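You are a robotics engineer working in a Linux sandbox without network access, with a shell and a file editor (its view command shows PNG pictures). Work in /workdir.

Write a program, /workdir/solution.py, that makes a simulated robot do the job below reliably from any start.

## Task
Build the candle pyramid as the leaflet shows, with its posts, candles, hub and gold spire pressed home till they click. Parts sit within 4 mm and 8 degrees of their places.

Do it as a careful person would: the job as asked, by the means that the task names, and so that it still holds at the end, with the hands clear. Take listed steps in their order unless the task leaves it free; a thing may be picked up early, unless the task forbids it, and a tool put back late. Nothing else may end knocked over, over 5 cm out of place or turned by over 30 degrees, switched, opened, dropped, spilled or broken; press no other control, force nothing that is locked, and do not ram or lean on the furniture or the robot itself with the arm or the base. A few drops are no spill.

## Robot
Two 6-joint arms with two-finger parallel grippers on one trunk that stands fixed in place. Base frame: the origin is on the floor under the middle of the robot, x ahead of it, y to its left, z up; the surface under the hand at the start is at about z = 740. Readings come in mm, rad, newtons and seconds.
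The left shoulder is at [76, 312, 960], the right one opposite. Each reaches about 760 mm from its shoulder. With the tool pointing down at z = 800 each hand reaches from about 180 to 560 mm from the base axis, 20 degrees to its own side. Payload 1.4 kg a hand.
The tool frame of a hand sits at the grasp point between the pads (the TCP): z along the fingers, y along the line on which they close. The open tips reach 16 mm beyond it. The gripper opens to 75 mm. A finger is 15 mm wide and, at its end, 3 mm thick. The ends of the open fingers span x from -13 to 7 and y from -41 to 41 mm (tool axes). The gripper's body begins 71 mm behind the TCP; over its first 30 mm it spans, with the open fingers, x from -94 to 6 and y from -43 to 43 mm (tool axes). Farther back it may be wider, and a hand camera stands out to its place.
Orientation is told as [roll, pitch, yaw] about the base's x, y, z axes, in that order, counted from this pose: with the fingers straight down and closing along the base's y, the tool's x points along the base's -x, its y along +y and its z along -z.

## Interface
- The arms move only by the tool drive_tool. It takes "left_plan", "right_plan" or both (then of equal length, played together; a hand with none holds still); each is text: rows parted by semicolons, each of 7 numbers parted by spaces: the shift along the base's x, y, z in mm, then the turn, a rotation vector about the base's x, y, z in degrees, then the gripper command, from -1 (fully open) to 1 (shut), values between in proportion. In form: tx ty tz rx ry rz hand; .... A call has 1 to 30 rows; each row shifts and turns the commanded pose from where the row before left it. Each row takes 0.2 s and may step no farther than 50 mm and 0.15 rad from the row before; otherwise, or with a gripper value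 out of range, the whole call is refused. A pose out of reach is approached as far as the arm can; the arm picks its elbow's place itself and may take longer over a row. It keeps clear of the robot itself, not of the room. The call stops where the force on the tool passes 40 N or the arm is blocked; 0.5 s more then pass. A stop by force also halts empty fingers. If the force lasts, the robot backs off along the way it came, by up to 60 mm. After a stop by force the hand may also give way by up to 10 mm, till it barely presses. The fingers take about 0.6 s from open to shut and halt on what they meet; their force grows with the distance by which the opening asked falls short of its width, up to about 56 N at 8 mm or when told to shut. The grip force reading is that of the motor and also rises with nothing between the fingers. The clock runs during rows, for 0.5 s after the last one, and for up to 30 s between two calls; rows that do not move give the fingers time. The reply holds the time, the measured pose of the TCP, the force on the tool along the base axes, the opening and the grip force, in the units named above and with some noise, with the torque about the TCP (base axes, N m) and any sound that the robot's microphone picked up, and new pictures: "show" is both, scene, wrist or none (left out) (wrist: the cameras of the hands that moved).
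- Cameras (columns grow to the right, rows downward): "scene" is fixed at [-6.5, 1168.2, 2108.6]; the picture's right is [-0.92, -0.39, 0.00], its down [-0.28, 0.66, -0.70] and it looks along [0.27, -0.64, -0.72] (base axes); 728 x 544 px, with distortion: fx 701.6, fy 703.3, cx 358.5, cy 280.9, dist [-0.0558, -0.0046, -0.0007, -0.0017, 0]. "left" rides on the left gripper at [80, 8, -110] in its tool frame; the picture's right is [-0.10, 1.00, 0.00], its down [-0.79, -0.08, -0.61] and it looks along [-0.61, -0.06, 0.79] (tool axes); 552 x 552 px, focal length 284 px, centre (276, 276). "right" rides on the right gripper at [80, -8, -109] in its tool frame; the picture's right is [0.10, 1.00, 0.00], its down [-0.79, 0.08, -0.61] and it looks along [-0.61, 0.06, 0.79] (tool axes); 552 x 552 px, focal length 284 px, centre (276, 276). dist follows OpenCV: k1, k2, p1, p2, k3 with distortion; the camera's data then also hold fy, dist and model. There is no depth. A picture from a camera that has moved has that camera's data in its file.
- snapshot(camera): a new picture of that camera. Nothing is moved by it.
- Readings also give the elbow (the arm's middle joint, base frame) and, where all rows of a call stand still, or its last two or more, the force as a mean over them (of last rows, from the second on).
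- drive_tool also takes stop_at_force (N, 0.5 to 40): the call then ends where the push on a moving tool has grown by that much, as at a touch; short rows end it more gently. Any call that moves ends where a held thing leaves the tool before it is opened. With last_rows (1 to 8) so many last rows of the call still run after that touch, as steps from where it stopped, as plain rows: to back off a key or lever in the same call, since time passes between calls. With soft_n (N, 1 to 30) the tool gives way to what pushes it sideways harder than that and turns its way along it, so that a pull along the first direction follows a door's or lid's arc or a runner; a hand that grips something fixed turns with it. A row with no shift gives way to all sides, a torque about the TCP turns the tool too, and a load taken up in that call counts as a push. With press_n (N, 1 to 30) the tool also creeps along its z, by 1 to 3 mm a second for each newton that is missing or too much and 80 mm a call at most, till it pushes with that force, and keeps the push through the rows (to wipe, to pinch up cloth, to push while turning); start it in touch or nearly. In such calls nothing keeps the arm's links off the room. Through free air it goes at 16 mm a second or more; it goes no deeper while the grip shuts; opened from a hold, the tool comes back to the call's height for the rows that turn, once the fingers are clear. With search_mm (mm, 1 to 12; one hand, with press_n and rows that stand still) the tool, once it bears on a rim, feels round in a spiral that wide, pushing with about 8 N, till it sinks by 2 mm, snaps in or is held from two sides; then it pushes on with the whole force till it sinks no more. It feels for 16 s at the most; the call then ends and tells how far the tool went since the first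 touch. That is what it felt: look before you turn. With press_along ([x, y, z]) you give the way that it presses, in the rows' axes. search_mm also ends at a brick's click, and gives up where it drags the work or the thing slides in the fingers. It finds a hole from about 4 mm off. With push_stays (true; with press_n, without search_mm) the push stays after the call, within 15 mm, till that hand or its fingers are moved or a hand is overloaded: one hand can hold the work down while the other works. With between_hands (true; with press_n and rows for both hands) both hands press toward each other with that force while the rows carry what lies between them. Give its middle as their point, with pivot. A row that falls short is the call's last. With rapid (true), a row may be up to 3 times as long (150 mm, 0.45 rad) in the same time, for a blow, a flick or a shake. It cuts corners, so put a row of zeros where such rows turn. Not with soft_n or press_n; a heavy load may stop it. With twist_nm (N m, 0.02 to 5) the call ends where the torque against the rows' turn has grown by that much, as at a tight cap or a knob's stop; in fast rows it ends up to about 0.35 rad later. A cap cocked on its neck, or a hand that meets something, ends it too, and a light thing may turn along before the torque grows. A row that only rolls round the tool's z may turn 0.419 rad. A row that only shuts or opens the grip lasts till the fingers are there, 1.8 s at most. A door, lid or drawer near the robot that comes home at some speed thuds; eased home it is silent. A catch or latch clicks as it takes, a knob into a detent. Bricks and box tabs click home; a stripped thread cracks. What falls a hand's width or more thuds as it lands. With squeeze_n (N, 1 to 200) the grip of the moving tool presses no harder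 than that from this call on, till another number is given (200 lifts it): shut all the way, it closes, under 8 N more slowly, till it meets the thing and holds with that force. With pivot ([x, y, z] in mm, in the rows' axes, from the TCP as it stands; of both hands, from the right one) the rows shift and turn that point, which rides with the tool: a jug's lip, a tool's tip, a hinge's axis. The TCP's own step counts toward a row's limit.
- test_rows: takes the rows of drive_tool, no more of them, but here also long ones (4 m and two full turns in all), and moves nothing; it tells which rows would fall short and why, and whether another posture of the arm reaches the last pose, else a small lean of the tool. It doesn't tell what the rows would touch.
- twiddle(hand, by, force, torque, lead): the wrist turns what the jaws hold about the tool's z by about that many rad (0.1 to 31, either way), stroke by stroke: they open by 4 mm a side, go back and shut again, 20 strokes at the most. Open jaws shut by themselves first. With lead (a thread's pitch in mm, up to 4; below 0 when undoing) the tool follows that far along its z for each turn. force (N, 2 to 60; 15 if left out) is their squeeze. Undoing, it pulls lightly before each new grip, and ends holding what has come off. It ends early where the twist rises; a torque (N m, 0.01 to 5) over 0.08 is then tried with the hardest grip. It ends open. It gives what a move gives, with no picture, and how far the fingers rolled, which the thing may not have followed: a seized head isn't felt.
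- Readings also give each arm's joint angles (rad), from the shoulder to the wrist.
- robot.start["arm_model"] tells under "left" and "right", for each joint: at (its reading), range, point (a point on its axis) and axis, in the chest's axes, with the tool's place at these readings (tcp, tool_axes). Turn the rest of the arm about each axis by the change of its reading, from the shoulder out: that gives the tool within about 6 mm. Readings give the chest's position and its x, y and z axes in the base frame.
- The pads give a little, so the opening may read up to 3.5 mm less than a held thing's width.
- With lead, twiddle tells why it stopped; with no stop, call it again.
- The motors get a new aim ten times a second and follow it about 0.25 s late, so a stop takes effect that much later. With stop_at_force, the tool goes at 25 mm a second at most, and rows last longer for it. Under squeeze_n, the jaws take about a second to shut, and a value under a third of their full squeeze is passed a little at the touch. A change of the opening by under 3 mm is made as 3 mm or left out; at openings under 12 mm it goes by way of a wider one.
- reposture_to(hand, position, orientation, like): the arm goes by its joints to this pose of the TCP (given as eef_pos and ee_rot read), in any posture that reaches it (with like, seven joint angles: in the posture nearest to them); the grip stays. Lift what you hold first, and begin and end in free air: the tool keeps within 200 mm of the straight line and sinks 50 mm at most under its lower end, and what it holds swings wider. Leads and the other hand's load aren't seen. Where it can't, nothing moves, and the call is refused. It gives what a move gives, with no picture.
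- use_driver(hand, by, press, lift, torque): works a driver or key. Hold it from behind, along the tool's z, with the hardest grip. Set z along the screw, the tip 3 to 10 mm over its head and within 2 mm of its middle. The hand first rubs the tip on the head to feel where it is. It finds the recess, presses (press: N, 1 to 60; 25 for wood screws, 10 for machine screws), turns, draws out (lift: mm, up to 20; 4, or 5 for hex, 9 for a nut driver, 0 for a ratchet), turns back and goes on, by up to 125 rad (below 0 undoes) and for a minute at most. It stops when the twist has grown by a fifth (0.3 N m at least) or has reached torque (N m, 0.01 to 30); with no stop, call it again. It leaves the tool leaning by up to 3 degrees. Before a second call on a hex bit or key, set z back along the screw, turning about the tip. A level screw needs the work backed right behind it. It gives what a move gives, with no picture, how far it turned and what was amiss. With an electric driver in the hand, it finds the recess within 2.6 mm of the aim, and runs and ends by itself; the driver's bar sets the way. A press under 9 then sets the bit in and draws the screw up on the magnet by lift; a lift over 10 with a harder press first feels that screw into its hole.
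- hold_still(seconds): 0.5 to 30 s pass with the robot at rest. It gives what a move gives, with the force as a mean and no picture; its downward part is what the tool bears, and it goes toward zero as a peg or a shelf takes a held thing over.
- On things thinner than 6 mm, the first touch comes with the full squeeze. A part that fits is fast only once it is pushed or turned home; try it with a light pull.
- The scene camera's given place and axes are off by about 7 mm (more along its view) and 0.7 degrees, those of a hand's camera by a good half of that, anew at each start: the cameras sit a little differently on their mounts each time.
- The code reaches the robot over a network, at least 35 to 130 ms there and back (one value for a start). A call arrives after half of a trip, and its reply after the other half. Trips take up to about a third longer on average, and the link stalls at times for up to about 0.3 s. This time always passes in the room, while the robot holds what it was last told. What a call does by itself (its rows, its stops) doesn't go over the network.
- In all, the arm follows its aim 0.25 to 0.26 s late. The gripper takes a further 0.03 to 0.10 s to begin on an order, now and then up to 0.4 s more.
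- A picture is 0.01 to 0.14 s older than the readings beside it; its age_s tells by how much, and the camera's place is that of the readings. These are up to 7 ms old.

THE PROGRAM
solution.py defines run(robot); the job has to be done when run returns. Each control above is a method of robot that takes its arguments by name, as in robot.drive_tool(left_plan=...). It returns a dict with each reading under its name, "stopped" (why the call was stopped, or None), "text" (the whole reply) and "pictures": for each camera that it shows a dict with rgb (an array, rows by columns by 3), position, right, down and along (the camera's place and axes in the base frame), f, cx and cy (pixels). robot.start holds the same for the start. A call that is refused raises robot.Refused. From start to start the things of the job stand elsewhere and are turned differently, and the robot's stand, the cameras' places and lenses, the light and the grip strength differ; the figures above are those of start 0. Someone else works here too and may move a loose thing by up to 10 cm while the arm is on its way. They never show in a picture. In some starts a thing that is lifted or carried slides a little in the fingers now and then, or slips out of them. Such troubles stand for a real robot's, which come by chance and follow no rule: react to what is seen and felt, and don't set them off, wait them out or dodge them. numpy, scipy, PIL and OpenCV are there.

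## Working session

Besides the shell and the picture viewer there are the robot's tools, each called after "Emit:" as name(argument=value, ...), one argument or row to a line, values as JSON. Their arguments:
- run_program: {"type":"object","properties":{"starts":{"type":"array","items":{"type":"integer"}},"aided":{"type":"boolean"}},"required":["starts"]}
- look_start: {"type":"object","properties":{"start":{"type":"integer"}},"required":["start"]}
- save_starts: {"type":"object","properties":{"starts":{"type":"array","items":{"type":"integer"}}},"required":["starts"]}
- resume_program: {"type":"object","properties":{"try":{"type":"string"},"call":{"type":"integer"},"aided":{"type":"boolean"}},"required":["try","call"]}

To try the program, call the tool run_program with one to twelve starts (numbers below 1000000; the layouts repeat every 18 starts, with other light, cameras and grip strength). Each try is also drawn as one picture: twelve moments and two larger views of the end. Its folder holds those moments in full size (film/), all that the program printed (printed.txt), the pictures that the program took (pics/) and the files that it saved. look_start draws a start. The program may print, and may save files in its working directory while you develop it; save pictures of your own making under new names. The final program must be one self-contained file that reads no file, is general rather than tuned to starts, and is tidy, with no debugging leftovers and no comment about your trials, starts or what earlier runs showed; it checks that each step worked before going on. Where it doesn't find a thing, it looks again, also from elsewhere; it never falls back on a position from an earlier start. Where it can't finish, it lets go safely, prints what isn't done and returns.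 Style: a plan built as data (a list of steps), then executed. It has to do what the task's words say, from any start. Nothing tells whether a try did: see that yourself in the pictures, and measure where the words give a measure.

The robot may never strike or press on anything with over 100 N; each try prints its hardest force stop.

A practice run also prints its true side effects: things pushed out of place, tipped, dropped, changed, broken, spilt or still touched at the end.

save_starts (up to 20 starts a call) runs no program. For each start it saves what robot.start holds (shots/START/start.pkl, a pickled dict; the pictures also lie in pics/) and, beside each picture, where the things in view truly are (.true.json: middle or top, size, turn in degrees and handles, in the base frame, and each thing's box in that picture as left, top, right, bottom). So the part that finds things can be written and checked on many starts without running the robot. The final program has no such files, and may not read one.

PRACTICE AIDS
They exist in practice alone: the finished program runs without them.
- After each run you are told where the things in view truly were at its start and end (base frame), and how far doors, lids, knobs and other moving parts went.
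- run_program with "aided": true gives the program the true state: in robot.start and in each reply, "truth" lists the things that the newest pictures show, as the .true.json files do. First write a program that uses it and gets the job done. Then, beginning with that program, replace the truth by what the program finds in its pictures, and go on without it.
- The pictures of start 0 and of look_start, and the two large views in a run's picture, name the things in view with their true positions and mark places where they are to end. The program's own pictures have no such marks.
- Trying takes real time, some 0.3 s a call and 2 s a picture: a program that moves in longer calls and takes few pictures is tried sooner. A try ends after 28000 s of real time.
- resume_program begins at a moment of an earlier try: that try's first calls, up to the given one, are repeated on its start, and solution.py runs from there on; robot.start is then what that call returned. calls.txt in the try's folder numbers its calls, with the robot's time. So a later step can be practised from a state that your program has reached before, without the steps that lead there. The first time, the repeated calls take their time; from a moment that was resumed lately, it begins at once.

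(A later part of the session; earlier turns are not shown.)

```bash
cd /workdir; cat src/55_find.py src/60_sight.py src/65_moves.py
```

```text
def unexplained(view):
    """At every second pixel, how much likelier its colour is on each material than on what the model shows."""
    rgb = cv2.GaussianBlur(view.rgb, (0, 0), 0.6)[::2, ::2]
    colours = colour_space(rgb, view.cloth)
    pixels = np.mgrid[0:view.size[0]:2, 0:view.size[1]:2].T.astype(float)
    shown = np.hstack([view.cast(row.reshape(-1, 2))[1] for row in np.array_split(pixels, 8)]).reshape(rgb.shape[:2])
    shown[shown == ROOM] = CLOTH
    like = {material: likeness(colours, material) + 0.03 for material in range(CLOTH, GRIPPER + 1)}
    near = {material: cv2.dilate(np.uint8(shown == material), np.ones((5, 5))) for material in np.unique(shown)}
    known = np.max([like[material] * near[material] for material in near], 0)
    hidden = near.get(GRIPPER, 0)
    return {material: np.float32(np.clip(np.log(like[material] / known), -2, 2) * (1 - hidden)) for material in like}


def candidates(view, gains, solids, rests):
    """Poses on the table at which these (solid, pose) pairs would explain the picture, the best first."""
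    eye, layout = view.pose[:3, 3], view.layout
    materials = np.concatenate([solid.materials for solid, _ in solids])
    skin = np.vstack([carry(T, solid.skin[::7]) for solid, T in solids])
    promise = np.max([gains[material] for material in set(materials) - {HOLE, STEEL}], 0)

    def on_table(pixels, height):
        rays = view.rays(pixels)
        return eye + rays * ((TABLE + height - eye[2]) / np.minimum(rays[:, 2:], -0.15))

    height = np.mean([carry(rest, skin)[:, 2].mean() for rest in rests])
    spots = on_table(2.0 * np.argwhere(cv2.erode(promise, np.ones((2, 2))) > 1)[:, ::-1], height)
    spots = spots[(abs(spots[:, 0] - 480) < 290) & (abs(spots[:, 1]) < 620) & (np.linalg.norm(spots - eye, axis=1) < 3 * (eye[2] - TABLE))]
    cell = max(40, np.ptp(skin, axis=0).max() / 2.5)
    _, members, counts = np.unique(spots[:, :2] // cell, axis=0, return_inverse=True, return_counts=True)
    found = []
    for index in np.flatnonzero(counts >= 5):
        spot = spots[members == index].mean(0)
        for rest in rests:
            T = shifted(rest, np.r_[spot[:2] - carry(rest, skin)[:, :2].mean(0), TABLE])
            pixels, depth = view.project(carry(T, skin))
            if depth.min() < 60:
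                continue
            low, high = np.int32(pixels.min(0) // 2 - 5), np.int32(pixels.max(0) // 2 + 6)
            view.arrange([(solid, T @ local) for solid, local in solids])
            grid = np.mgrid[low[0]:high[0], low[1]:high[1]].T
            shown = view.cast(2.0 * grid.reshape(-1, 2))[1].reshape(grid.shape[:2])
            body = np.uint8(shown > CLOTH)
            rim = cv2.dilate(body, np.ones((5, 5))) - cv2.dilate(body, np.ones((3, 3)))
            play = int(0.4 * cell * view.focal[0] / depth.mean()) + 2
            size, corner = tuple(high - low + 2 * play), np.float32([[1, 0, play - low[0]], [0, 1, play - low[1]]])
            layers = [(gains[material], shown == material) for material in np.unique(shown[body > 0])]
            layers.append((-promise.clip(0) * float(min(2, 0.7 * body.sum() / max(rim.sum(), 1))), rim))
            score = sum(cv2.matchTemplate(cv2.warpAffine(gain, corner, size), np.float32(mask), cv2.TM_CCORR)
                        for gain, mask in layers) / max(body.sum(), 12)
            _, best, _, place = cv2.minMaxLoc(score)
            middle = pixels.mean(0, keepdims=True)
            shift = on_table(middle + 2 * (np.array(place) - play), height) - on_table(middle, height)
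            found.append((best, shifted(T, shift[0] * (1, 1, 0))))
    view.layout = layout
    return sorted((pair for pair in found if pair[0] > 0.35), key=lambda pair: -pair[0])


# ---------------------------------------------------------------- seeing

class Trouble(Exception):
    """Something went wrong that a new look, above all at the suspect, and another try may mend."""

    def __init__(self, text, suspect=None):
        super().__init__(text)
        self.suspect = suspect


SEEN, SURE, FOUND = 0.3, 0.45, 0.56     # shares of a model's edges that the picture bears out


def rests(kind, lying=False):
    """The poses in which a thing may rest on the table at the origin."""
    if not lying:
        yaws = np.arange(-45, 46, 9) if kind in RACKS else np.arange(0, max(kind.period / DEG, 1), 12)
        return [at(0, 0, 0, yaw * DEG) for yaw in (yaws if kind not in (HUB, TURNTABLE) else [0])]
    return []


def alike(kind, T, near):
    """The pose T, turned about its axis to the like one that is nearest to another pose."""
    R = T[:3, :3].T @ near[:3, :3]
    spin = np.arctan2(R[1, 0] - R[0, 1], R[0, 0] + R[1, 1])
    return T @ at(0, 0, 0, spin - (wrap(spin, kind.period) if kind.period else 0))


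def merit(quality, bodies):
    """The share of these bodies' edges that matched, and how many edge points show."""
    pairs = np.array([quality[body] for body in bodies if body in quality]).reshape(-1, 2)
    return pairs[:, 0] @ pairs[:, 1] / max(pairs[:, 1].sum(), 1), pairs[:, 1].sum()


class Sight:
    """Keeps the world up to date with the hand cameras' pictures."""

    def __init__(self, robot, world):
        self.robot, self.world = robot, world
        self.quality = {}
        self.spun = None

    def picture(self, arm):
        reply = self.robot.snapshot(camera=arm.name)
        self.world.listen(reply)
        view = View(reply["pictures"][arm.name])
        view.arm = arm
        return view

    def calibrate(self, arm):
        """Finds from the fingers' edges how the camera sits on its mount."""
        view = self.picture(arm)
        for _ in range(2):
            self.world.fit(view, arm.fingers)

    def refine(self, view):
        """Fits all parts to the picture, without heeding those that do not match it."""
        world = self.world
        saved = world.save()
        self.quality = world.fit(view, world.parts)
        good = [body for body, (share, _) in self.quality.items() if share > SEEN]
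        if len(good) < len(self.quality):
            world.restore(saved)
            self.quality.update(world.fit(view, good))

    def look(self, arm, *needed):
        """Takes a picture. What is not where it was is sought in it; the needed things have to show."""
        world, view = self.world, self.picture(arm)
        for body in world.parts:
            if body.parent is None:
                world.loosen(body, spread(0.1, 0, 0, 0.05))
        saved = world.save()
        self.refine(view)
        if self.spun and abs(spin := self.best_spin(view, self.spun, 45 * DEG)) > 3 * DEG:
            local = self.spun.local @ at(0, 0, 0, spin)
            world.restore(saved)
            self.spun.local = local
            self.refine(view)
        self.spun = None
        for body in [body for body in world.parts if body.parent is None or body in needed]:
            share, count = merit(self.quality, [body])
            if share < SURE and count >= (10 if body in needed else 40):
                self.mend(view, body)
        for body in needed:
            if merit(self.quality, [body])[0] < SEEN:
                raise Trouble(f"the {body.kind.name} does not show where it should", body)
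        return view

    def mend(self, view, body):
        """Tries whether a body that matches poorly has slipped a little, or has been moved."""
        world, family = self.world, self.world.family(body)
        saved, before = world.save(), merit(self.quality, family)[0]
        world.loosen(body, spread(6, 0, 0, 4) if body.parent is None else spread(3, 4))
        quality = world.fit(view, family)
        if merit(quality, family)[0] > max(FOUND, before + 0.1):
            self.refine(view)
            return
        world.restore(saved)
        if body.parent is None and before < SEEN:
            if self.locate(view, body, near=body.pose()):
                self.refine(view)

    def locate(self, view, body, near=None, lying=False):
        """Seeks a thing on the table in this picture, and returns whether it was found."""
        world, family = self.world, self.world.family(body)
        saved, old = world.save(), body.pose()
        solids = [(member.solid, inverse(old) @ member.pose()) for member in family]
        body.found = False
        world.arrange(view)
        view.balance()
        guesses = near is not None and len(family) > 1 and [at(0, 0, 0, heading(old) + k * 9 * DEG) for k in range(-5, 6)]
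        tried, best = [], (FOUND, None)
        for _, T in candidates(view, unexplained(view), solids, guesses or rests(body.kind, lying)):
            gaps = [gap_between(T, other) for other in tried]
            if len(tried) == 4 or any(np.linalg.norm(gap * (1, 1, 1, 40, 40, 40)) < 14 for gap in gaps):
                continue
            if near is not None and np.linalg.norm(gap_between(T, near)[:2]) > 140:
                continue
            tried.append(T)
            world.put_as_seen(body, alike(body.kind, T, old), view)
            world.fit(view, family)
            if body.kind in (HUB, TURNTABLE) and len(family) == 1:
                body.local = body.local @ at(0, 0, 0, self.best_spin(view, body, body.kind.period / 2))
                world.loosen(body, spread(0, 0, 0, 3))
            share, count = merit(world.fit(view, family), family)
            if share > best[0] and count >= 14:
                best = share, world.save()
            world.restore(saved)
        world.restore(best[1] or saved)
        return best[1] is not None

    def match(self, view, bodies):
        """The share of these bodies' edges that the picture shows just where they are thought to be."""
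        self.world.arrange(view)
        trusts = [0.0]
        for body in bodies:
            _, pixels, normals, materials = view.outline(body.solid, body.pose())
            if len(pixels):
                offsets, scores = view.edge_scores(pixels, normals, materials, 4)
                trusts += list(pick_edges(offsets, scores, np.zeros(len(pixels)), np.full(len(pixels), 1.5))[1])
        return np.mean(trusts)

    def best_spin(self, view, body, limit):
        """The turn of a body about its axis with which its pegs, slots and load match the picture best."""
        local, family = body.local, self.world.family(body)
        spins, matches = np.arange(-limit, limit + 0.01, 5 * DEG), []
        for spin in spins:
            body.local = local @ at(0, 0, 0, spin)
            matches.append(self.match(view, family) - 0.01 * abs(spin))
        body.local = local
        self.world.arrange(view)
        return spins[np.argmax(matches)]


# ---------------------------------------------------------------- moving

RUN_UP = 0.011
FLEX = 0.2                              # mm per newton
GREATEST_LAG = np.array([120, 0.34])    # shift and turn of the tool behind its command, short of counting as blocked


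def gripper_points(opening):
    """Points on the fingers and on the rest of the gripper, in the tool's frame."""
    fingers = [finger.skin[::3] + (0, side * opening / 2, 0) for side, finger in zip((1, -1), FINGERS)]
    return np.vstack(fingers), np.vstack([PALM.skin, CAMERA.skin])


class Obstacles:
    """The table, the robot's front and the surfaces of some (solid, pose) pairs."""

    def __init__(self, solids):
        self.tree = cKDTree(np.vstack([carry(T, solid.skin) for solid, T in solids] + [np.zeros((1, 3))]))

    def clearance(self, points, enough=25.0):
        x, _, z = points.T
        front = np.maximum(x - 150, np.minimum(z - 842, x - 112))
        return min(self.tree.query(points, distance_upper_bound=enough)[0].min(), z.min() - TABLE, front.min(), enough)


def placed(bodies):
    return [(body.solid, body.pose()) for body in bodies]


class Moves:
    """Drives the arms. Friction leaves each joint short of its command, so commands lead by as much."""

    def __init__(self, robot, world):
        self.robot, self.world = robot, world

    def send(self, arm, commands):
        """Plays a list of joint commands, one row each, or more where a step is too long."""
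        rows, last, grip = [], arm.forward(arm.command)[0], 1 - 2 * arm.opening / OPENING
        for command in commands:
            T = arm.forward(command)[0]
            step = gap_between(last, T)
            count = int(max(np.linalg.norm(step[:3]) / 48, np.linalg.norm(step[3:]) / 0.145)) + 1
            rows += [" ".join(f"{x:.4f}" for x in (*step[:3] / count, *step[3:] / count / DEG, grip))] * count
            last = T
        for first in range(0, len(rows), 30):
            reply = self.robot.drive_tool(**{arm.name + "_plan": ";".join(rows[first:first + 30])})
            self.world.take(reply)
            self.world.listen(reply)
            if reply["stopped"] or "out of reach" in reply["text"]:
                arm.command = arm.angles
                raise Trouble(f"the {arm.name} arm stopped short")
        arm.command = commands[-1]

    def glide(self, arm, path, stride=40.0, free=True):
        """Goes through these joint readings. In free air it learns by how much the joints trail."""
        commands, last, run = [arm.command], arm.angles, np.zeros(6)
        for goal in path:
            way = goal - last
            moving = abs(way) > 0.0008
            run = np.where(moving & (way * run < 0), 0, run) + way * moving
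            lead = np.where(run > 0, arm.trail[1], arm.trail[0])
            length = np.linalg.norm(gap_between(arm.forward(last)[0], arm.forward(goal)[0])[:3])
            count = int(max(length, 350 * abs(way).max()) / stride) + 1
            for k in range(0 if len(commands) == 1 else 1, count + 1):
                commands.append(np.where(run != 0, last + way * k / count - lead, commands[-1]))
            last = goal
        self.send(arm, commands[1:] + commands[-1:])
        rest = arm.angles - arm.command
        if free and abs(arm.angles - last).max() > 0.08:
            arm.command = arm.angles - lead
            raise Trouble(f"the {arm.name} arm did not get there")
        if free:
            for row, way in enumerate((run < -0.004, run > 0.004)):
                arm.trail[row] += 0.45 * way * (rest - arm.trail[row])

    def line(self, arm, *goals, stride=15.0, free=True):
        """Goes along straight lines through these true poses of the tool."""
        path, T = [], arm.pose()
        for goal in goals:
            step = gap_between(T, goal)
            count = int(max(np.linalg.norm(step[:3]), 150 * np.linalg.norm(step[3:])) / stride) + 1
            path += [arm.angles_for(moved(T, step * (k + 1) / count)) for k in range(count)]
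            T = goal
        if arm.slack(np.array(path)).min() < -0.1:
            raise Trouble(f"the {arm.name} arm does not reach")
        self.glide(arm, path, 1.5 * stride, free)

    def rise(self, arm, height):
        self.line(arm, shifted(arm.pose(), UP * height), free=False)

    def retreat(self, arm, height):
        """Goes up, and as much toward the arm's foot as it has to."""
        inward = np.r_[unit(arm.foot - arm.pose()[:2, 3]), 0]
        goals = [shifted(arm.pose(), height * way) for way in (UP, UP + 0.5 * inward, 0.6 * UP + inward, 0.5 * UP, 0.1 * UP)]
        slacks = [min(arm.slack(arm.angles_for(goal)), 0.05) for goal in goals]
        self.line(arm, goals[np.argmax(slacks)], free=False)

    def swoop(self, arm, goal, height, free=True):
        """Comes straight down to the goal from a height. Joints that hardly share in that get a run-up before."""
        low, middle, high = (arm.angles_for(shifted(goal, UP * level)) for level in (0, height, height + 6))
        idle = abs(low - middle) < 0.005
        low[idle] = middle[idle] = (0.65 * low + 0.35 * middle)[idle]
        start = middle - np.where(low < middle, -1, 1) * np.maximum(abs(high - middle), RUN_UP)
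        lift = [arm.angles_for(shifted(arm.pose(), UP * 0.8 * height))] if arm.pose()[2, 3] < goal[2, 3] + 0.6 * height else []
        self.glide(arm, lift + [start, middle, low], 7.0, free)

    def bear(self, arm, angles, force, point):
        """The command with which the arm, held at these readings, pushes with a force at a point of the tool."""
        T, jacobian, _ = arm.forward(angles)
        torque = jacobian.T @ np.r_[force, np.cross(T[:3, :3] @ point, force)]
        share = np.clip(0.5 + torque / STIFFNESS / (arm.trail[0] - arm.trail[1]), 0, 1)
        give = torque / STIFFNESS
        give /= max(1, *np.linalg.norm((jacobian @ give).reshape(2, 3), axis=1) / GREATEST_LAG)
        return angles + give - share * arm.trail[1] - (1 - share) * arm.trail[0]

    def ramp(self, arm, *commands):
        """Goes through these commands in small steps, and rests at the last."""
        rows = [arm.command]
        for command in commands:
            rows += list(np.linspace(rows[-1], command, int(abs(command - rows[-1]).max() / 0.025) + 2)[1:])
        self.send(arm, rows[1:] + rows[-1:])

    def push(self, arm, force, point):
        """Presses straight down where the tool is. Something has to bear it."""
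        with suppress(Trouble):
            self.ramp(arm, self.bear(arm, arm.angles, -UP * force, point))

    def relax(self, arm):
        """Stops pushing. Under load the readings lie deeper than the tool does."""
        angles = arm.angles_for(shifted(arm.pose(), UP * FLEX * np.clip(arm.force[2] - 2, 0, 25)))
        with suppress(Trouble):
            self.ramp(arm, self.bear(arm, angles, np.zeros(3), np.zeros(3)))

    def coax(self, arm, point, depth):
        """Leans straight down, which slides a part down a chamfer, and then aims that much deeper."""
        lean, drop = (arm.angles_for(shifted(arm.pose(), -UP * way)) for way in (1, depth))
        lean = self.bear(arm, lean, -UP * 3.0, point)
        self.ramp(arm, lean, lean, self.bear(arm, drop, -UP * 0.4, point))

    def grip(self, arm, opening):
        arm.opening = min(opening, OPENING)
        self.send(arm, [arm.command])

    def travel(self, arm, goal):
        """Goes to a pose by the shortest of some arched ways that keeps clear of everything."""
        world = self.world
        other = world.arms[OTHER_HAND[arm.name]]
        things = [body for body in world.parts if body is not arm.load] + other.fingers + [other.palm]
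        obstacles = Obstacles(placed(things) + [(CAMERA, other.pose())])
        cloud = np.vstack(gripper_points(max(arm.opening, arm.gap)))[::2]
        if arm.load:
            cloud = np.vstack([cloud, carry(arm.load.local, arm.load.solid.skin[::3])])
        ends = (arm.pose(), goal)
        room = [obstacles.clearance(carry(T, cloud)) for T in ends]
        farthest = max(LEAFLET, *(beyond(carry(T, cloud)) for T in ends)) + 5

        def arch(T, height):
            inward = np.r_[unit(arm.foot - T[:2, 3]), 0]
            levels = sorted({0, min(height, 70), height})
            return [arm.angles_for(shifted(T, UP * level + inward * 0.7 * max(0, level - 70))) for level in levels]

        def shortfall(path):
            worst = 0.0
            for a, b in zip(path, path[1:]):
                for angles in np.linspace(a, b, int(abs(b - a).max() / 0.04) + 2)[1:]:
                    T = arm.pose_at(angles)
                    points = carry(T, cloud)
                    need = min(24, *(r - 2 + 0.25 * np.linalg.norm((T - end)[:3, 3]) for r, end in zip(room, ends)))
                    worst = max(worst, need - obstacles.clearance(points), beyond(points) - farthest)
                    if worst > 12:
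                        return worst
            return worst

        ups, downs = ([arch(T, height) for height in (0, 35, 70, 120, 180, 240)] for T in ends)
        paths = [np.array(up + down[::-1]) for up in ups for down in downs]
        paths = [path for path in paths if arm.slack(path[1:]).min() > -0.02]
        best = (12, None)
        for path in sorted(paths, key=lambda path: np.linalg.norm(np.diff(path, axis=0), axis=1).sum()):
            best = min(best, (shortfall(path), path), key=lambda pair: pair[0])
            if best[0] <= 0:
                break
        if best[1] is None:
            raise Trouble(f"the {arm.name} arm finds no clear way")
        self.glide(arm, best[1][1:])


LEAFLET = 650.0


def beyond(points):
    """How far the points reach toward the leaflet, which leans back behind the work."""
    return np.max(points[:, 0] - 0.25 * (points[:, 2] - TABLE) - 2 * np.maximum(abs(points[:, 1] + 100) - 300, 0))
```

```bash
cd /workdir; cat src/70_grips.py src/75_seat.py src/90_plan.py src/95_run.py tmp/dev.py
```

```text
# ---------------------------------------------------------------- choosing grips

PITCHES = np.array([15, 22, 30, 37, 44, 50, 56, 62]) * DEG
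LOWEST_CORNER = np.array([6.5, 0.0, 16.0])


@cache
def grips(kind):
    """Tool poses in a part's frame, by hold and pitch and then by heading, and a cost for each."""
    tools, costs = [], []
    for rank, (forward, height) in enumerate(kind.holds):
        for pitch in PITCHES:
            tool = tool_at((forward - 1, 0, height), -pitch) @ pose(-LOWEST_CORNER)
            foot = carry(inverse(tool), -UP * 10) - (80, 0, -110)
            aslant = np.arccos(unit(foot) @ (-0.61, 0, 0.79))
            tools.append([at(0, 0, 0, np.pi * (2 * k / kind.headings + (forward < 0))) @ tool for k in range(kind.headings)])
            costs.append(0.2 * rank + 0.4 * ((pitch - 35 * DEG) / (25 * DEG)) ** 2 + lack(-aslant, -32 * DEG, 12 * DEG))
    return np.array(tools), np.array(costs)


def lack(value, enough, scale):
    return (np.maximum(enough - value, 0) / scale) ** 2


def hover_height(kind, T, tool):
    """How far over its grip the hand has to be for the fingertips to clear the part."""
    return max(45.0, carry(T, kind.solid.skin)[:, 2].max() - tool[2, 3] + 36)


class Access:
    """The cost for an arm of each grip on a part that has the pose T. Collisions are checked on demand."""

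    def __init__(self, arm, kind, T, obstacles, margin, choices=None):
        self.pose, self.obstacles, self.own = T, obstacles, Obstacles([(kind.solid, T)])
        self.grips, costs = choices or grips(kind)
        self.fingers, self.body = gripper_points(min(kind.width + 2 * margin, OPENING))
        error = arm.effects @ arm.errors
        tools = pose(-error[:3]) @ T @ self.grips
        tools[..., :3, :3] = turn(-error[3:]) @ tools[..., :3, :3]
        angles, over = arm.solve(tools), arm.solve(pose(UP * 70) @ tools @ pose(R=turn((0, kind.lean, 0))))
        slack = np.minimum(arm.slack(angles), arm.slack(over) + 0.04)
        self.cost = costs[:, None] + 2 * lack(slack, 0.3, 0.25) + 0.6 * (angles[..., 4] - np.pi / 2) ** 2 + 0.2 * angles[..., 5] ** 2
        self.cost[(slack < 0.06) | (tools[..., 2, 2] > -0.2)] = np.inf
        self.checked = np.zeros(self.cost.shape, bool)

    def check(self, index):
        if self.checked[index]:
            return
        self.checked[index] = True
        tool = self.pose @ self.grips[index]
        fingers, body = carry(tool, self.fingers), carry(tool, self.body)
        near = self.obstacles.clearance(np.vstack([fingers + UP * lift for lift in (0, 8, 20)]), 8)
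        far = near > 0.8 and min(self.own.clearance(body) + 4, *(self.obstacles.clearance(body + UP * lift) for lift in (0, 25, 50)))
        self.cost[index] += np.inf if far < 7 else lack(near, 7, 5) + 2 * lack(far, 22, 14)

    def best(self):
        while True:
            index = np.unravel_index(self.cost.argmin(), self.cost.shape)
            if self.checked[index] or self.cost[index] == np.inf:
                return self.cost[index], self.grips[index]
            self.check(index)


def best_grip(pick, place, period, bound=np.inf):
    """The cost of the cheapest grip that suits both ends, and that grip. From the bound on, a cost counts as endless."""
    rows, headings = pick.cost.shape
    stride = max(1, round(headings * period / (2 * np.pi)))
    while True:
        alike = place.cost.reshape(rows, -1, stride)
        total = pick.cost + np.tile(alike.min(1), headings // stride)
        row, side = np.unravel_index(total.argmin(), total.shape)
        other = alike[row, :, side % stride].argmin() * stride + side % stride
        if total.min() >= bound:
            return np.inf, None
        if pick.checked[row, side] and place.checked[row, other]:
            return total.min(), pick.grips[row, side]
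        place.check((row, other))
        if place.cost[row, other] < np.inf:
            pick.check((row, side))


# ---------------------------------------------------------------- setting a held part in its seat

SPOTS = np.mgrid[-6:6.1:0.3, -5.1:5.2:0.3].reshape(2, -1).T     # outward from the arm's foot, and sideways
PRESS = (7, 12, 16, 20, 25, 30)                                 # newtons
TOUCHES = 20


class Seating:
    """The held part, and the seat on the host that it is to go into."""

    def __init__(self, builder, arm, host, seat):
        self.moves, self.builder, self.arm, self.host, self.seat = builder.moves, builder, arm, host, seat
        self.part, self.kind, self.clicks = arm.load, arm.load.kind, builder.world.clicks
        self.dip, self.past = (4.0, 1.4) if self.kind.gentle else (5.5, 2.7)    # under a rim: aimed at, and counted as in
        T = host.pose() @ seat
        x, y = unit(T[:2, 0] if self.kind.lean else T[:2, 3] - arm.foot)
        self.outward = np.array([[x, -y], [y, x]])

    def goal(self, height, aside=(0, 0)):
        """The tool's pose that holds the part over its seat."""
        T = shifted(self.host.pose() @ self.seat, np.r_[self.outward @ aside, height])
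        return self.tipped(T, self.kind.lean)

    def tipped(self, T, angle):
        """The tool's pose when the part has the pose T and is then tipped about its foot."""
        return T @ pose(self.kind.foot, turn((0, angle, 0))) @ pose(-self.kind.foot) @ inverse(self.part.local)

    def offset(self):
        """Where the part's foot is from its seat: outward, sideways and up."""
        way = carry(self.part.pose(), self.kind.foot) - carry(self.host.pose() @ self.seat, self.kind.foot)
        return np.r_[way[:2] @ self.outward, way[2]]

    def foot(self):
        return carry(self.part.local, self.kind.foot)

    def look(self):
        self.builder.look_at_load(self.arm, self.host)

    def caught(self, starts):
        """For each place of touching down, the chance of dropping into a seat that lies at each spot.

        An arm that is held up on its way down slides outward, so a touch on a firm host sweeps a short line.
        """
        way, (middle, half) = SPOTS - np.reshape(starts, (-1, 1, 2)), (0.3, 1.0) if self.kind.gentle else (1.2, 1.9)
        return 0.8 * np.exp(-((way[..., 0] - middle) / half) ** 4 - (way[..., 1] / self.kind.play) ** 2)

    def insert(self):
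        planned = self.goal(0)
        self.moves.travel(self.arm, self.goal(self.kind.rims[0] + 24))
        self.look()
        if np.linalg.norm(gap_between(planned, self.goal(0))[:2]) > 25:
            raise Trouble(f"the {self.host.kind.name} has been moved")
        for rim, floor, stroke in zip(self.kind.rims, (*np.add(self.kind.rims[1:], 2), -1), (11, 6)):
            self.enter(rim, floor, stroke)

    def enter(self, rim, floor, stroke):
        """Touches down where the seat is likeliest, given the pictures and the misses, till the part is past the rim."""
        sight = unit(self.arm.camera.pose()[:2, 2]) @ self.outward
        belief = (1 + ((SPOTS @ sight / 1.1) ** 2 + (SPOTS @ (-sight[1], sight[0]) / 0.6) ** 2) / 4) ** -3
        for _ in range(TOUCHES):
            chances = self.caught(SPOTS) @ belief
            for patience in (0.7, 0.55, 0.3, 0):
                self.moves.swoop(self.arm, self.goal(rim + 1.8, SPOTS[chances.argmax()]), stroke)
                self.look()
                sweep = self.caught(self.offset()[:2])[0]
                if sweep @ belief > patience * chances.max():
                    break
            self.lower(rim - self.dip)
            if self.offset()[2] > rim - 3.5 and not self.kind.gentle:
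                self.moves.coax(self.arm, self.foot(), 5)
            self.builder.shake(self.host)
            if self.offset()[2] < rim - self.past:
                if self.kind.lean:
                    self.moves.line(self.arm, self.tipped(shifted(self.part.pose(), -UP * 3), -self.kind.lean), stride=3, free=False)
                self.sink(floor)
                if self.offset()[2] < rim - 4.5:
                    return
            belief *= 1 - sweep
        raise Trouble(f"the {self.kind.name} does not go into its seat")

    def lower(self, height, back=0.0):
        way = self.offset()[2] - height
        if way > 0:
            goal = shifted(self.arm.pose(), -np.r_[self.outward[:, 0] * back, way])
            self.moves.line(self.arm, goal, stride=2 + way / 12, free=False)

    def sink(self, floor):
        """Lowers the part till it is down or is held up; by short stages, if it must not be dragged aside."""
        first, stalls = self.offset(), 0
        for _ in range(8):
            out, _, height = self.offset()
            if height < floor + 2.5 or stalls > self.kind.gentle:
                return
            self.lower(max(floor, height - (5.5 if self.kind.gentle else 99)), np.clip(out - first[0], -1, 1))
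            stalls = stalls + 1 if self.offset()[2] > height - 1.2 else 0

    def bottom_out(self):
        """Works the part down to the bottom. One that has to click is pressed harder till it does."""
        kind, world, height = self.kind, self.builder.world, np.inf
        while not kind.gentle and 1.5 + 2 * kind.click < self.offset()[2] < height - 0.3:
            height = self.offset()[2]
            self.moves.coax(self.arm, self.foot(), min(height + 3, 9))
        if not kind.click and self.offset()[2] > (1.5 if kind.gentle else -np.inf):
            self.moves.push(self.arm, 3, self.foot())
        for force in PRESS if kind.click else ():
            *aside, height = self.offset()
            if world.clicks > self.clicks or height > 4 + force / 3 or np.linalg.norm(aside) > 7 + force / 2:
                return
            self.moves.push(self.arm, force, self.foot())


# ---------------------------------------------------------------- the plan

class Step:
    """An action of the builder. To fit is to set a part of some kind in a seat on its host."""

    def __init__(self, action, kind=None, host=None, seat=np.eye(4)):
        self.action, self.kind, self.host, self.seat = action, kind, host, seat

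    def __str__(self):
        return f"{self.action} the {self.kind.name}" if self.kind else self.action


HUB_SEAT = at(0, 0, SHAFT_TOP, 30 * DEG)
VANE_SEATS = [at(0, 0, HUB_TOP, k * 60 * DEG) @ at(SLOT, 0, 0) @ IN_SLOT for k in (1, 2, 3, 4, 5, 0)]
PLAN = [
    Step("survey"),
    Step("fit", TURNTABLE, BASE, at(0, 0, WASHER_TOP, -40 * DEG)),
    Step("fit", TOADSTOOL, TURNTABLE, at(*PEGS[1], DISC_TOP)),
    *(Step("fit", FIR, TURNTABLE, at(*PEGS[k], DISC_TOP)) for k in (0, 2)),
    Step("aim", VANE, TURNTABLE, HUB_SEAT @ VANE_SEATS[0]),
    *(Step("fit", POST, BASE, at(*HOLES[k], BASE_TOP)) for k in (2, 0, 1)),
    *(Step("fit", CANDLE, BASE, at(*CUPS[k], 21.6)) for k in (2, 0, 1)),
    Step("fit", CROWN, BASE, at(0, 0, BASE_TOP + POST_TOP)),
    Step("fit", HUB, TURNTABLE, HUB_SEAT),
    *(Step("fit", VANE, HUB, seat) for seat in VANE_SEATS),
    Step("fit", SPIRE, HUB, at(0, 0, HUB_TOP)),
    Step("align", TURNTABLE),
    Step("finish"),
]


TRIES = 4


def carry_out(builder, step):
    """Does one step; after a trouble it recovers and tries again. Returns the trouble that it gave up on."""
    trouble = None
    for _ in range(TRIES):
        try:
            if trouble:
                builder.recover(getattr(trouble, 'suspect', None))
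            getattr(builder, step.action)(step)
            return None
        except (Trouble, builder.moves.robot.Refused) as error:
            trouble = error
            print(f"{step}: {error}")
    return trouble


def run(robot):
    builder = Builder(robot)
    for index, step in enumerate(PLAN):
        if carry_out(builder, step):
            print("Not done: " + ", ".join(map(str, PLAN[index:])))
            carry_out(builder, Step("finish"))
            return
    print("The pyramid is built.")


# ======== development harness
import pickle, time, os, glob, functools, traceback, sys
np.set_printoptions(linewidth=220, suppress=True, precision=2)
LOG = open('out.txt', 'w'); T0 = time.time(); ST = {'calls': 0, 'time': 0, 'depth': 0, 'pic': 0, 'truth': []}
def note(*a): print('%3d %4d %4d' % (ST['calls'], ST['time'], time.time() - T0), ' ' * ST['depth'], *a, file=LOG, flush=True)
def brief(x):
    if isinstance(x, Arm): return x.name
    if isinstance(x, Body): return x.kind.name if x.kind else '?'
    if isinstance(x, Kind): return x.name
    if isinstance(x, Step): return str(x)
    if isinstance(x, np.ndarray) and x.shape == (4, 4):
        z = x[:3, 2]; return '<%.1f %.1f %.1f p%d h%d>' % (*x[:3, 3], np.degrees(np.arccos(min(1, abs(z[2])))), np.degrees(np.arctan2(x[0, 1] * -1, x[1, 1])))
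    if isinstance(x, (float, np.floating)): return '%.2f' % x
    if isinstance(x, (int, str, bool, np.bool_)) or x is None: return str(x)
    if isinstance(x, tuple) and len(x) < 7: return '(' + ' '.join(map(brief, x)) + ')'
    return ''
def trace(cls, name, after=None):
    f = getattr(cls, name)
    @functools.wraps(f)
    def g(self, *a, **k):
        if after is None: note(name, *map(brief, a))
        ST['depth'] += 1
        try: r = f(self, *a, **k)
        finally: ST['depth'] -= 1
        if after: note(name, *after(self, r, *a, **k))
        return r
    setattr(cls, name, g)
class Spy:
    def __init__(s, robot): s.robot, s.start, s.Refused = robot, robot.start, robot.Refused
    def __getattr__(s, n):
        def call(**k):
            if ST['calls'] > MAX_CALLS: raise Abort
            r = getattr(s.robot, n)(**k); ST['calls'] += 1; ST['time'] = r.get('time', ST['time'])
            if 'left_eef_pos' in r: ST['last'] = (r['time'], r['left_eef_pos'], r['right_eef_pos'])
            extra = [l for l in r['text'].split('\n') if l and not l.startswith(('time', 'left_', 'right_', 'chest', 'picture')) and 'joints allow' not in l and not l.startswith('stops so far')]
            if extra and n != 'snapshot': note('!!', ' / '.join(extra)[:400])
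            if 'truth' in r and r.get('pictures'): ST['truth'] = r['truth']
            return r
        return call
def tip(arm):
    b = arm.load
    return carry(b.pose(), (0, 0, b.solid.skin[:, 2].min())) if b else arm.pose()[:3, 3]
def off(self, arm):
    if not arm.load or 'seat' not in ST or ST['seat'].part is not arm.load: return ''
    return 'OFF %s tilt %.1f' % (ST['seat'].offset(), np.degrees(np.arccos(min(1, arm.load.pose()[2, 2]))))
TRUE = {'pyramid base': (BASE, 32), 'turntable': (TURNTABLE, 81), 'little fir': (FIR, 27), 'little toadstool': (TOADSTOOL, 20.5), 'turned post': (POST, 63.5), 'red candle': (CANDLE, 35), 'fan hub': (HUB, 16)}
_look = Sight.look
def look(self, arm, *needed):
    pic = self.picture; keep = []
    self.picture = lambda a: keep.append(pic(a)) or keep[-1]
    try: return _look(self, arm, *needed)
    finally:
        del self.picture
        v = keep[0]; self.world.arrange(v); im = cv2.resize(v.rgb.astype('u1')[:, :, ::-1], None, fx=2, fy=2, interpolation=cv2.INTER_CUBIC)
        for b in self.world.parts + arm.fingers:
            for p in v.outline(b.solid, b.pose())[1]: cv2.circle(im, tuple(int(x) for x in ((p + .5) * 2 - .5) * 16), 12, (255, 0, 255), -1, cv2.LINE_AA, 4)
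        cv2.imwrite('v%04d.jpg' % ST['calls'], im[::-1, ::-1][330:])
        pickle.dump((v.rgb.astype('u1'), arm.name, v.pose, arm.pose(), arm.gap, [(b.kind.name, b.pose(), self.quality.get(b), b is arm.load) for b in self.world.parts], ST['truth']), open('p%04d.pkl' % ST['calls'], 'wb'))
        q = self.quality; show = list(needed) + [b for b in q if b not in needed and b.kind and (b.kind is BASE or q[b][0] < SURE and q[b][1] > 30)]
        note('look', arm.name, ' '.join('%s %.2f/%d' % (b.kind.name[:6], *q.get(b, (0, 0))) for b in show), off(self, arm), 'hand %s' % arm.load.local[:3, 3] if arm.load else '')
Sight.look = look
for n in ('reach', 'stroke', 'put_aside', 'aim', 'pick', 'let_go', 'turn_rotor', 'fit', 'align', 'search', 'relay', 'set_down', 'recover', 'survey', 'inspect'):
    if hasattr(Builder, n): trace(Builder, n)
for n in ('enter', 'sink', 'bottom_out'): trace(Seating, n)
_sinit = Seating.__init__
def sinit(self, *a): _sinit(self, *a); ST['seat'] = self; note('seating')
Seating.__init__ = sinit
_tinit = Trouble.__init__
class Abort(Exception): pass
def tinit(self, *a):
    note('TROUBLE', a[0]); _tinit(self, *a); ST['troubles'] = ST.get('troubles', 0) + 1
    if ST['troubles'] > MAX_TROUBLES: raise Abort
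MAX_TROUBLES = 99; MAX_CALLS = 1000
Trouble.__init__ = tinit
trace(Builder, 'misfit', lambda s, r, *a: ('%.2f aside %.2f high %.1f deg, clicks %d' % (r[0], r[1], r[2] / DEG, s.world.clicks),))
trace(Builder, 'stroke_plan', lambda s, r, *a: (brief(r),))
trace(Sight, 'best_spin', lambda s, r, *a: ('%.0f' % (r / DEG),))
trace(Moves, 'coax', lambda s, r, arm, *a: ('F', arm.force, off(s, arm)))
trace(Sight, 'locate', lambda s, r, v, b, **k: (b.kind.name, r, brief(b.pose()) if r else ''))
trace(Sight, 'mend', lambda s, r, v, b: (b.kind.name, s.quality.get(b), brief(b.pose())))
trace(Moves, 'travel', lambda s, r, arm, T: (arm.name, brief(T), gap_between(T, arm.pose())[:3], 'q3 %.2f' % arm.angles[2]))
trace(Moves, 'line', lambda s, r, arm, *T, **k: (brief(T[-1]), 'err', gap_between(T[-1], arm.pose())[:3], 'F', arm.force, off(s, arm)))
trace(Moves, 'push', lambda s, r, arm, f, *a: (f, 'F', arm.force, 'gap', arm.gap, off(s, arm)))
trace(Moves, 'relax', lambda s, r, arm: ('F', arm.force, off(s, arm)))
trace(Moves, 'grip', lambda s, r, arm, o: (brief(o), 'gap', arm.gap, 'F', arm.force))
class Pack(pickle.Pickler):
    def persistent_id(s, o):
        if isinstance(o, (Kind, Solid, Step)): return next(i for i, x in enumerate(shared()) if x is o)
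        if isinstance(o, Spy): return 'robot'
        if isinstance(o, type) and o.__name__ in CLASSES: return o.__name__
class Unpack(pickle.Unpickler):
    def persistent_load(s, i): return s.robot if i == 'robot' else globals()[i] if isinstance(i, str) else shared()[i]
CLASSES = 'Builder World Arm Body Sight Moves'.split()
def shared():
    kinds = [BASE, POST_RACK, VANE_RACK, TURNTABLE, FIR, TOADSTOOL, POST, CANDLE, CROWN, HUB, VANE, SPIRE]
    return kinds + [k.solid for k in kinds] + FINGERS + [PALM] + PLAN
def key(last): return '%.1f_%s' % (last[0], '_'.join('%.0f' % x for x in (*last[1], *last[2])))
def checkpoint(b, index):
    a = b.active; b.moves.send(a, [a.command])
    with open('ck_%s.pkl' % key(ST['last']), 'wb') as f: Pack(f).dump((b, index, ST['calls']))
    note('CHECKPOINT before step', index, 'call', ST['calls'], 'real %d s' % (time.time() - T0))
def begin(robot):
    robot = Spy(robot); st = robot.start
    if st.get('time', 0) > 1:
        now = np.r_[st['time'], st['left_eef_pos'], st['right_eef_pos']]
        far = lambda f: np.abs(np.float64(os.path.basename(f)[3:-4].split('_')) - now).max()
        f = min(sorted(glob.glob('/workdir/runs/*/ck_*.pkl'), reverse=True), key=far); note('resume', f, now); assert far(f) < 4, now
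        u = Unpack(open(f, 'rb')); u.robot = robot; b, index, ST['calls'] = u.load(); w = b.world
        if not hasattr(w, 'clicks'):
            w.clicks = sum(bool(p.seat) and p.kind.click for p in w.kit); index += index >= 5
            for p in w.kit:
                if p.seat and PLAN.index(p.seat) >= 5: p.seat = PLAN[PLAN.index(p.seat) + 1]
            for p, (_, T) in zip(w.all(VANE), RACKS[VANE_RACK]): p.local = T
            rack = w.all(VANE_RACK)[0]; rack.local = rack.local @ at(-4, 0, 0)
        return b, index
    return Builder(robot), -1
def run(robot):
    b, first = begin(robot); first = max(first, 0)
    try:
        for i in range(first, min(len(PLAN), first + STEPS)):
            note('=== STEP', i, PLAN[i])
            if carry_out(b, PLAN[i]): note('GAVE UP'); print('GAVE UP at', i); break
            checkpoint(b, i + 1)
    except Exception:
        note(traceback.format_exc()); print(traceback.format_exc()[-300:])
```

```bash
cd /workdir; cat src/80_build.py
```

```text
# ---------------------------------------------------------------- building

PICK_MARGIN, PLACE_MARGIN, STRADDLE_MARGIN = 7.0, 3.0, 4.0      # of each open finger from the part
RELEASE = 2 * PLACE_MARGIN + 1.5            # by how much the fingers open to let go
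AWKWARD = 9.0                               # the cost of a move from which on another way is sought

# Views of the table: the point looked at, the distance, the elevation and the turn from the arm's own direction.
SURVEY = [((470, -330), 400, 50, 0), ((500, -120), 430, 44, -12), ((460, -30), 370, 58, 14),
          ((470, 330), 400, 50, 0), ((350, 210), 330, 66, 8), ((500, 120), 430, 44, 12), ((460, 30), 370, 58, -14)]
SEARCH = [((x, side * y), 340, elevation, side * aside) for elevation, aside in ((62, 15), (50, -22))
          for x in (350, 470, 590) for y in (60, 240, 430) for side in (1, -1)]


def viewpoint(arm, target, distance, elevation, side=0.0):
    """The tool pose from which the camera sees a point, well below the fingertips."""
    azimuth = bearing(target[:2] - arm.foot) + side * DEG
    eye = target - distance * turn(UP * azimuth) @ turn((0, elevation * DEG, 0))[:, 0]
    return tool_at(eye, (elevation - 72) * DEG, azimuth) @ pose(-arm.camera.local[:3, 3])


def cheapest(plans):
    return min(plans, key=lambda plan: plan[0])


class Builder:
    def __init__(self, robot):
        self.world = World(robot.start)
        self.sight, self.moves = Sight(robot, self.world), Moves(robot, self.world)
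        self.arms = list(self.world.arms.values())
        self.base, self.rotor = self.world.all(BASE)[0], self.world.all(TURNTABLE)[0]
        self.active = None

    # ------------------------------------------------------------ finding

    def home(self, arm):
        return tool_at((285, np.sign(arm.foot[1]) * 330, 1000), -15 * DEG)

    def use(self, arm):
        """Parks the other arm, if that one worked last."""
        if self.active not in (None, arm):
            self.moves.travel(self.active, self.home(self.active))
        self.active = arm

    def missing(self):
        return [body for body in self.world.kit if body.parent is None and not body.found]

    def look_over(self, target, distance, elevation, side):
        """Looks at a point of the table with the nearer hand, and seeks there what is missing."""
        arm = self.world.arms[HANDS[target[1] < 0]]
        self.use(arm)
        self.moves.travel(arm, viewpoint(arm, np.r_[target, TABLE], distance, elevation, side))
        view = self.sight.look(arm)
        if [body for body in self.missing() if self.sight.locate(view, body)]:
            self.sight.refine(view)

    def survey(self, step):
        """Learns how the cameras sit, and looks over the table with both hands."""
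        if self.active is None:
            for arm in self.arms:
                self.sight.calibrate(arm)
                self.moves.glide(arm, [arm.angles_for(self.home(arm))])
        for view in SURVEY:
            self.look_over(*view)
        self.search((400, 0))

    def search(self, around):
        """Looks for what is missing from more and more places."""
        for view in sorted(SEARCH, key=lambda view: np.linalg.norm(np.subtract(view[0], around)) - 6 * view[2]):
            if not self.missing():
                return
            with suppress(Trouble):
                self.look_over(*view)
        if self.missing():
            raise Trouble(f"the {self.missing()[0].kind.name} is not to be seen")

    # ------------------------------------------------------------ choosing

    def obstacles(self, part):
        return Obstacles(placed(body for body in self.world.parts if body is not part))

    def carry_plan(self, part, start, goal, bound=np.inf):
        """The cheapest (cost, arm, grip) that takes a part from one pose to another."""
        obstacles, kind, best = self.obstacles(part), part.kind, (np.inf, None, None)
        for arm in self.arms:
            pick, place = Access(arm, kind, start, obstacles, PICK_MARGIN - 2), Access(arm, kind, goal, obstacles, PLACE_MARGIN)
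            cost, grip = best_grip(pick, place, kind.period, min(bound, best[0]))
            best = cheapest([best, (cost, arm, grip)])
        return best

    def place_plan(self, arm, goal):
        """The cost of holding the part, as it lies in the fingers, at the goal, and its best turn there."""
        part, kind = arm.load, arm.load.kind
        spins = np.arange(0, 2 * np.pi - 0.01, kind.period or 5 * DEG)
        choices = np.array([[at(0, 0, 0, spin) @ inverse(part.local) for spin in spins]]), np.zeros(1)
        cost, grip = Access(arm, kind, goal, self.obstacles(part), PLACE_MARGIN, choices).best()
        return cost, grip @ part.local

    def parts_plan(self, parts, goal, bound=np.inf):
        """The cheapest (cost, arm, grip, part) that brings one of the parts to a pose."""
        best = (np.inf, None, None, None)
        for part in parts:
            best = cheapest([best, (*self.carry_plan(part, part.pose(), goal, min(bound, best[0])), part)])
        return best

    def best_rotor_turn(self, parts, host, seat):
        """The turn of the rotor after which a seat on it is easiest to fill: in line with the arm and the axis.

        A vane's slot lies a little ahead of that line, which leaves reach for turning on to the next one.
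        """
        lead, weight = (15 * DEG, 8) if parts[0].kind is VANE else (0, 2)
        local, best = self.rotor.local, (AWKWARD + 3, 0.0)
        for angle in sorted(np.arange(-180, 180, 12) * DEG, key=abs):
            effort = (angle != 0) * 0.5 + abs(angle) / 3
            self.rotor.local = at(0, 0, 0, angle) @ local
            axis, goal = self.rotor.pose()[:2, 3], host.pose() @ seat
            cost, arm, _, _ = self.parts_plan(parts, goal, best[0] - effort)
            if arm:
                aslant = bearing(goal[:2, 3] - axis) - bearing(axis - arm.foot) - lead
                best = min(best, (cost + effort + weight * np.sin(aslant) ** 2, angle))
        self.rotor.local = local
        return best[1]

    def stops(self, part):
        """Poses on free spots of the table in which the part can be left for a moment, the handiest first."""
        reach = np.linalg.norm(part.kind.solid.skin[:, :2], axis=1).max()
        spots = np.mgrid[290:620:40, -460:440:40, TABLE:TABLE + 1].reshape(3, -1).T
        room = self.obstacles(part).tree.query(spots + UP * 10)[0] - reach
        costs = np.hypot(spots[:, 0] - 350, spots[:, 1] / 2) / 100 + lack(room, 70, 25)
        yaws = heading(part.pose()) + np.array([0] if part.kind.headings > 3 else [0, 40, -40]) * DEG
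        return [at(*spots[index], yaw) for index in np.argsort(costs) if room[index] > 15 for yaw in yaws]

    # ------------------------------------------------------------ handling

    def shake(self, host):
        """After a touch, the base may have slid a little and the rotor may have turned."""
        self.world.loosen(self.base, spread(0.4, 0, 0, 0.25))
        if self.rotor in host.chain():
            self.world.loosen(self.rotor, spread(0.15, 0.25, 0, 3))
            self.sight.spun = self.rotor

    def reach(self, arm, part, grip, opening):
        """Brings the open fingers down on both sides of a part."""
        moves, sight, kind = self.moves, self.sight, part.kind
        self.use(arm)
        arm.opening = min(opening, OPENING)
        planned = part.pose() @ grip
        moves.travel(arm, shifted(planned, UP * hover_height(kind, part.pose(), planned)))
        sight.look(arm, part)
        if np.linalg.norm(gap_between(planned, part.pose() @ grip) * (1, 1, 1, 60, 60, 60)) > 16:
            raise Trouble(f"the {kind.name} has been moved")
        moves.line(arm, shifted(part.pose() @ grip, UP * 40), shifted(part.pose() @ grip, UP * 14))
        sight.look(arm, part)
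        moves.line(arm, part.pose() @ grip)
        for _ in range(3):
            if np.linalg.norm(gap_between(part.pose() @ grip, arm.pose())[:3]) > 2:
                moves.swoop(arm, part.pose() @ grip, 10)

    def take(self, arm, part, grip):
        """Closes the fingers on a part."""
        self.reach(arm, part, grip, part.kind.width + 2 * PICK_MARGIN)
        self.moves.grip(arm, 0.0)
        if not -7 < arm.gap - part.kind.width < 6:
            raise Trouble(f"the fingers missed the {part.kind.name}", part)

    def hold(self, arm, part, grip):
        self.take(arm, part, grip)
        self.world.hand_over(part, arm, np.array([0.4, 1.0, 0.4, 0.015, 0.015, 0.015]))
        arm.load = part

    def pick(self, arm, part, grip):
        self.hold(arm, part, grip)
        self.moves.rise(arm, part.kind.rims[0] + 22)
        self.look_at_load(arm)

    def look_at_load(self, arm, *needed):
        if arm.gap < arm.load.kind.width - 7:
            raise Trouble(f"the {arm.load.kind.name} has slipped out")
        self.world.loosen(arm.load, spread(0.15, 0.4))
        self.sight.look(arm, arm.load, *needed)

    def let_go(self, arm, parent):
        """The held part stays where it is, on this parent."""
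        part = arm.load
        self.moves.relax(arm)
        self.world.hand_over(part, parent, spread(0.8, 1.0))
        arm.load = None
        self.moves.grip(arm, arm.gap + RELEASE)
        self.moves.rise(arm, hover_height(part.kind, part.pose(), arm.pose()))
        self.sight.look(arm, part)

    def set_down(self, arm, T):
        """Sets the held part on the table."""
        part = arm.load
        T = T @ self.place_plan(arm, T)[1]
        self.moves.travel(arm, shifted(T, UP * 24) @ inverse(part.local))
        self.look_at_load(arm)
        self.moves.swoop(arm, shifted(T, UP * 2) @ inverse(part.local), 10)
        self.moves.line(arm, shifted(arm.pose(), UP * (T[2, 3] - part.pose()[2, 3] - 2)), stride=2, free=False)
        self.let_go(arm, None)
        self.world.put(part, None, at(*part.pose()[:2, 3], TABLE, heading(part.pose())), spread(2, 0.05, 0.05, 2))

    def relay(self, parts, goal):
        """Takes one of the parts to a place on the table from which a hand can bring it to the goal."""
        best = (2 * AWKWARD, None)
        for rank, stop in enumerate(self.stops(parts[0])):
            if best[0] < 3 + rank / 10:
                break
            onward = self.carry_plan(parts[0], stop, goal, min(AWKWARD, best[0] - 0.5))[0]
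            if onward < np.inf:
                cost, *plan = self.parts_plan(parts, stop, best[0] - onward)
                best = cheapest([best, (cost + onward, *plan, stop)])
        if best[1]:
            _, arm, grip, part, stop = best
            self.pick(arm, part, grip)
            self.set_down(arm, stop)

    def misfit(self, part, host, seat):
        """By how much a part is aside from its seat, above it, and turned."""
        gap = gap_between(alike(part.kind, host.pose() @ seat, part.pose()), part.pose())
        return np.linalg.norm(gap[:2]), gap[2], np.linalg.norm(gap[3:])

    def turn_rotor(self, yaw, tolerance):
        """Turns the turntable, with all that it carries, to this angle on the base."""
        for _ in range(8):
            wanted = wrap(yaw - heading(self.rotor.local))
            if abs(wanted) < tolerance:
                return
            strokes = int(abs(wanted) / (95 * DEG)) + 1
            plans = (self.stroke_plan(wanted / count) for count in (strokes, strokes + 1, 2 * strokes + 2))
            plan = next((plan for plan in plans if plan[0] < AWKWARD), None)
            if plan is None:
                raise Trouble("no hand can turn the turntable")
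            self.stroke(*plan[1:])
        raise Trouble("the turntable does not turn as it should")

    def stroke_plan(self, angle):
        """The cheapest (cost, arm, grip, handle, way to hold it, angle) that turns the rotor by this angle."""
        vanes, hubs = ([body for body in self.world.all(kind) if body.seat] for kind in (VANE, HUB))
        handles = [(vane, way) for vane in vanes for way in STRADDLES] or [(body, body.kind) for body in hubs or [self.rotor]]
        local, plans = self.rotor.local, []
        for handle, way in handles:
            ends = []
            for self.rotor.local in (local @ at(0, 0, 0, angle), local):
                obstacles = self.obstacles(handle)
                ends.append([Access(arm, way, handle.pose(), obstacles, PLACE_MARGIN + 1) for arm in self.arms])
            for arm, end, start in zip(self.arms, *ends):
                cost, grip = best_grip(start, end, 2 * np.pi)
                plans.append((cost + 1.5 * (arm is not self.active), arm, grip, handle, way, angle))
        return cheapest(plans)

    def stroke(self, arm, grip, handle, way, angle):
        """Takes the rotor round by a handle. A vane is only straddled, so that nothing tugs at the shaft."""
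        moves, rotor = self.moves, self.rotor
        touch, lag = np.sign(angle) * np.array(STRADDLES.get(way, (0, 0))) * DEG
        if way in STRADDLES:
            self.reach(arm, handle, grip, way.width + 2 * STRADDLE_MARGIN)
        else:
            self.take(arm, handle, grip)
        axis, tool = pose(rotor.pose()[:3, 3]), arm.pose()
        steps = np.linspace(0, angle + lag, int(abs(angle + lag) / (6 * DEG)) + 2)[1:]
        moves.line(arm, *(axis @ at(0, 0, 0, a) @ inverse(axis) @ tool for a in (*steps, angle + lag - touch)), free=False)
        rotor.local = rotor.local @ at(0, 0, 0, gap_between(tool, arm.pose())[5] - lag + touch)
        self.shake(rotor)
        if way not in STRADDLES:
            moves.relax(arm)
            moves.grip(arm, arm.gap + RELEASE)
        moves.rise(arm, hover_height(handle.kind, handle.pose(), arm.pose()))
        self.sight.look(arm, handle)

    def spare(self, kind):
        """The parts of a kind that are still to be fitted; one that is on the pyramid already goes first."""
        parts = [body for body in self.world.all(kind) if not body.seat]
        return [body for body in parts if self.base in body.chain()] or parts

    def fetch(self, step, host):
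        """Picks up a part in such a way that it can be brought to the step's seat."""
        parts = self.spare(step.kind)
        if self.rotor in host.chain() and step.seat[:2, 3].any():
            self.aim(step)
        if self.parts_plan(parts, host.pose() @ step.seat)[0] > AWKWARD:
            self.relay(parts, host.pose() @ step.seat)
        cost, arm, grip, part = self.parts_plan(parts, host.pose() @ step.seat)
        if cost == np.inf:
            raise Trouble(f"no hand can bring the {step.kind.name} to its seat")
        self.pick(arm, part, grip)

    def put_aside(self, arm):
        """Sets the held part on a free spot of the table."""
        stop = next((T for T in self.stops(arm.load) if self.place_plan(arm, T)[0] < 4), None)
        if stop is None:
            raise Trouble(f"there is no place to put the {arm.load.kind.name} down")
        self.set_down(arm, stop)

    # ------------------------------------------------------------ the steps

    def aim(self, step):
        """Turns the rotor so that the step's seat is easy to fill."""
        angle = self.best_rotor_turn(self.spare(step.kind), self.world.all(step.host)[0], step.seat)
        self.turn_rotor(heading(self.rotor.local) + angle, 12 * DEG)

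    def fit(self, step):
        """Fetches a part and sets it in its seat. One that is in there already is not lifted, only pressed down."""
        world, kind = self.world, step.kind
        host, part = world.all(step.host)[0], self.spare(kind)[0]
        aside, height, _ = self.misfit(part, host, step.seat)
        if not self.active.load and aside < 3 and height < kind.rims[-1] - 3:
            cost, arm, grip = self.carry_plan(part, part.pose(), part.pose())
            if cost == np.inf:
                raise Trouble(f"no hand can get at the {kind.name}")
            self.hold(arm, part, grip)
            seating = Seating(self, arm, host, alike(kind, step.seat, inverse(host.pose()) @ part.pose()))
        else:
            if not self.active.load:
                self.fetch(step, host)
            arm, part = self.active, self.active.load
            cost, spin = self.place_plan(arm, host.pose() @ step.seat)
            if cost == np.inf:
                self.put_aside(arm)
                raise Trouble(f"the {kind.name} lay badly in the fingers")
            seating = Seating(self, arm, host, step.seat @ spin)
            seating.insert()
        seating.bottom_out()
        self.let_go(arm, host)
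        aside, height, angle = self.misfit(part, host, step.seat)
        if world.clicks <= seating.clicks if kind.click else np.hypot(aside, height) > 3.2 or angle > 7 * DEG:
            raise Trouble(f"the {kind.name} is not home", part)
        part.seat = step
        seat = host.pose() @ step.seat
        world.put(part, host, seat @ at(0, 0, 0, wrap(heading(inverse(seat) @ part.pose()), kind.period or 1e-6)), spread(0.4, 0.7, 0.4, 2))

    def align(self, step):
        self.turn_rotor(heading(step.seat), 3.5 * DEG)

    def finish(self, step):
        """Leaves the hands empty and clear of the work."""
        self.moves.retreat(self.active, 30)
        if self.active.load:
            self.put_aside(self.active)
        self.moves.travel(self.active, self.home(self.active))

    def recover(self, suspect):
        """Gets the hand clear, and finds what has been lost."""
        arm = self.active
        self.moves.relax(arm)
        if arm.load and (arm.gap < arm.load.kind.width - 7 or suspect is arm.load):
            suspect, arm.load = arm.load, None
            self.world.lose(suspect)
        if not arm.load and arm.opening == 0:
            self.moves.grip(arm, max(arm.gap + 8, 30))
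        self.moves.retreat(arm, 50)
        if suspect:
            place = suspect.pose()[:2, 3].clip((300, -480), (620, 420))
            self.look_over(tuple(place.tolist()), 340, 55, 0)
            for body in suspect.chain()[::-1]:
                if merit(self.sight.quality, [body])[0] < SURE:
                    self.world.lose(body)
                    break
            self.search(place)
```

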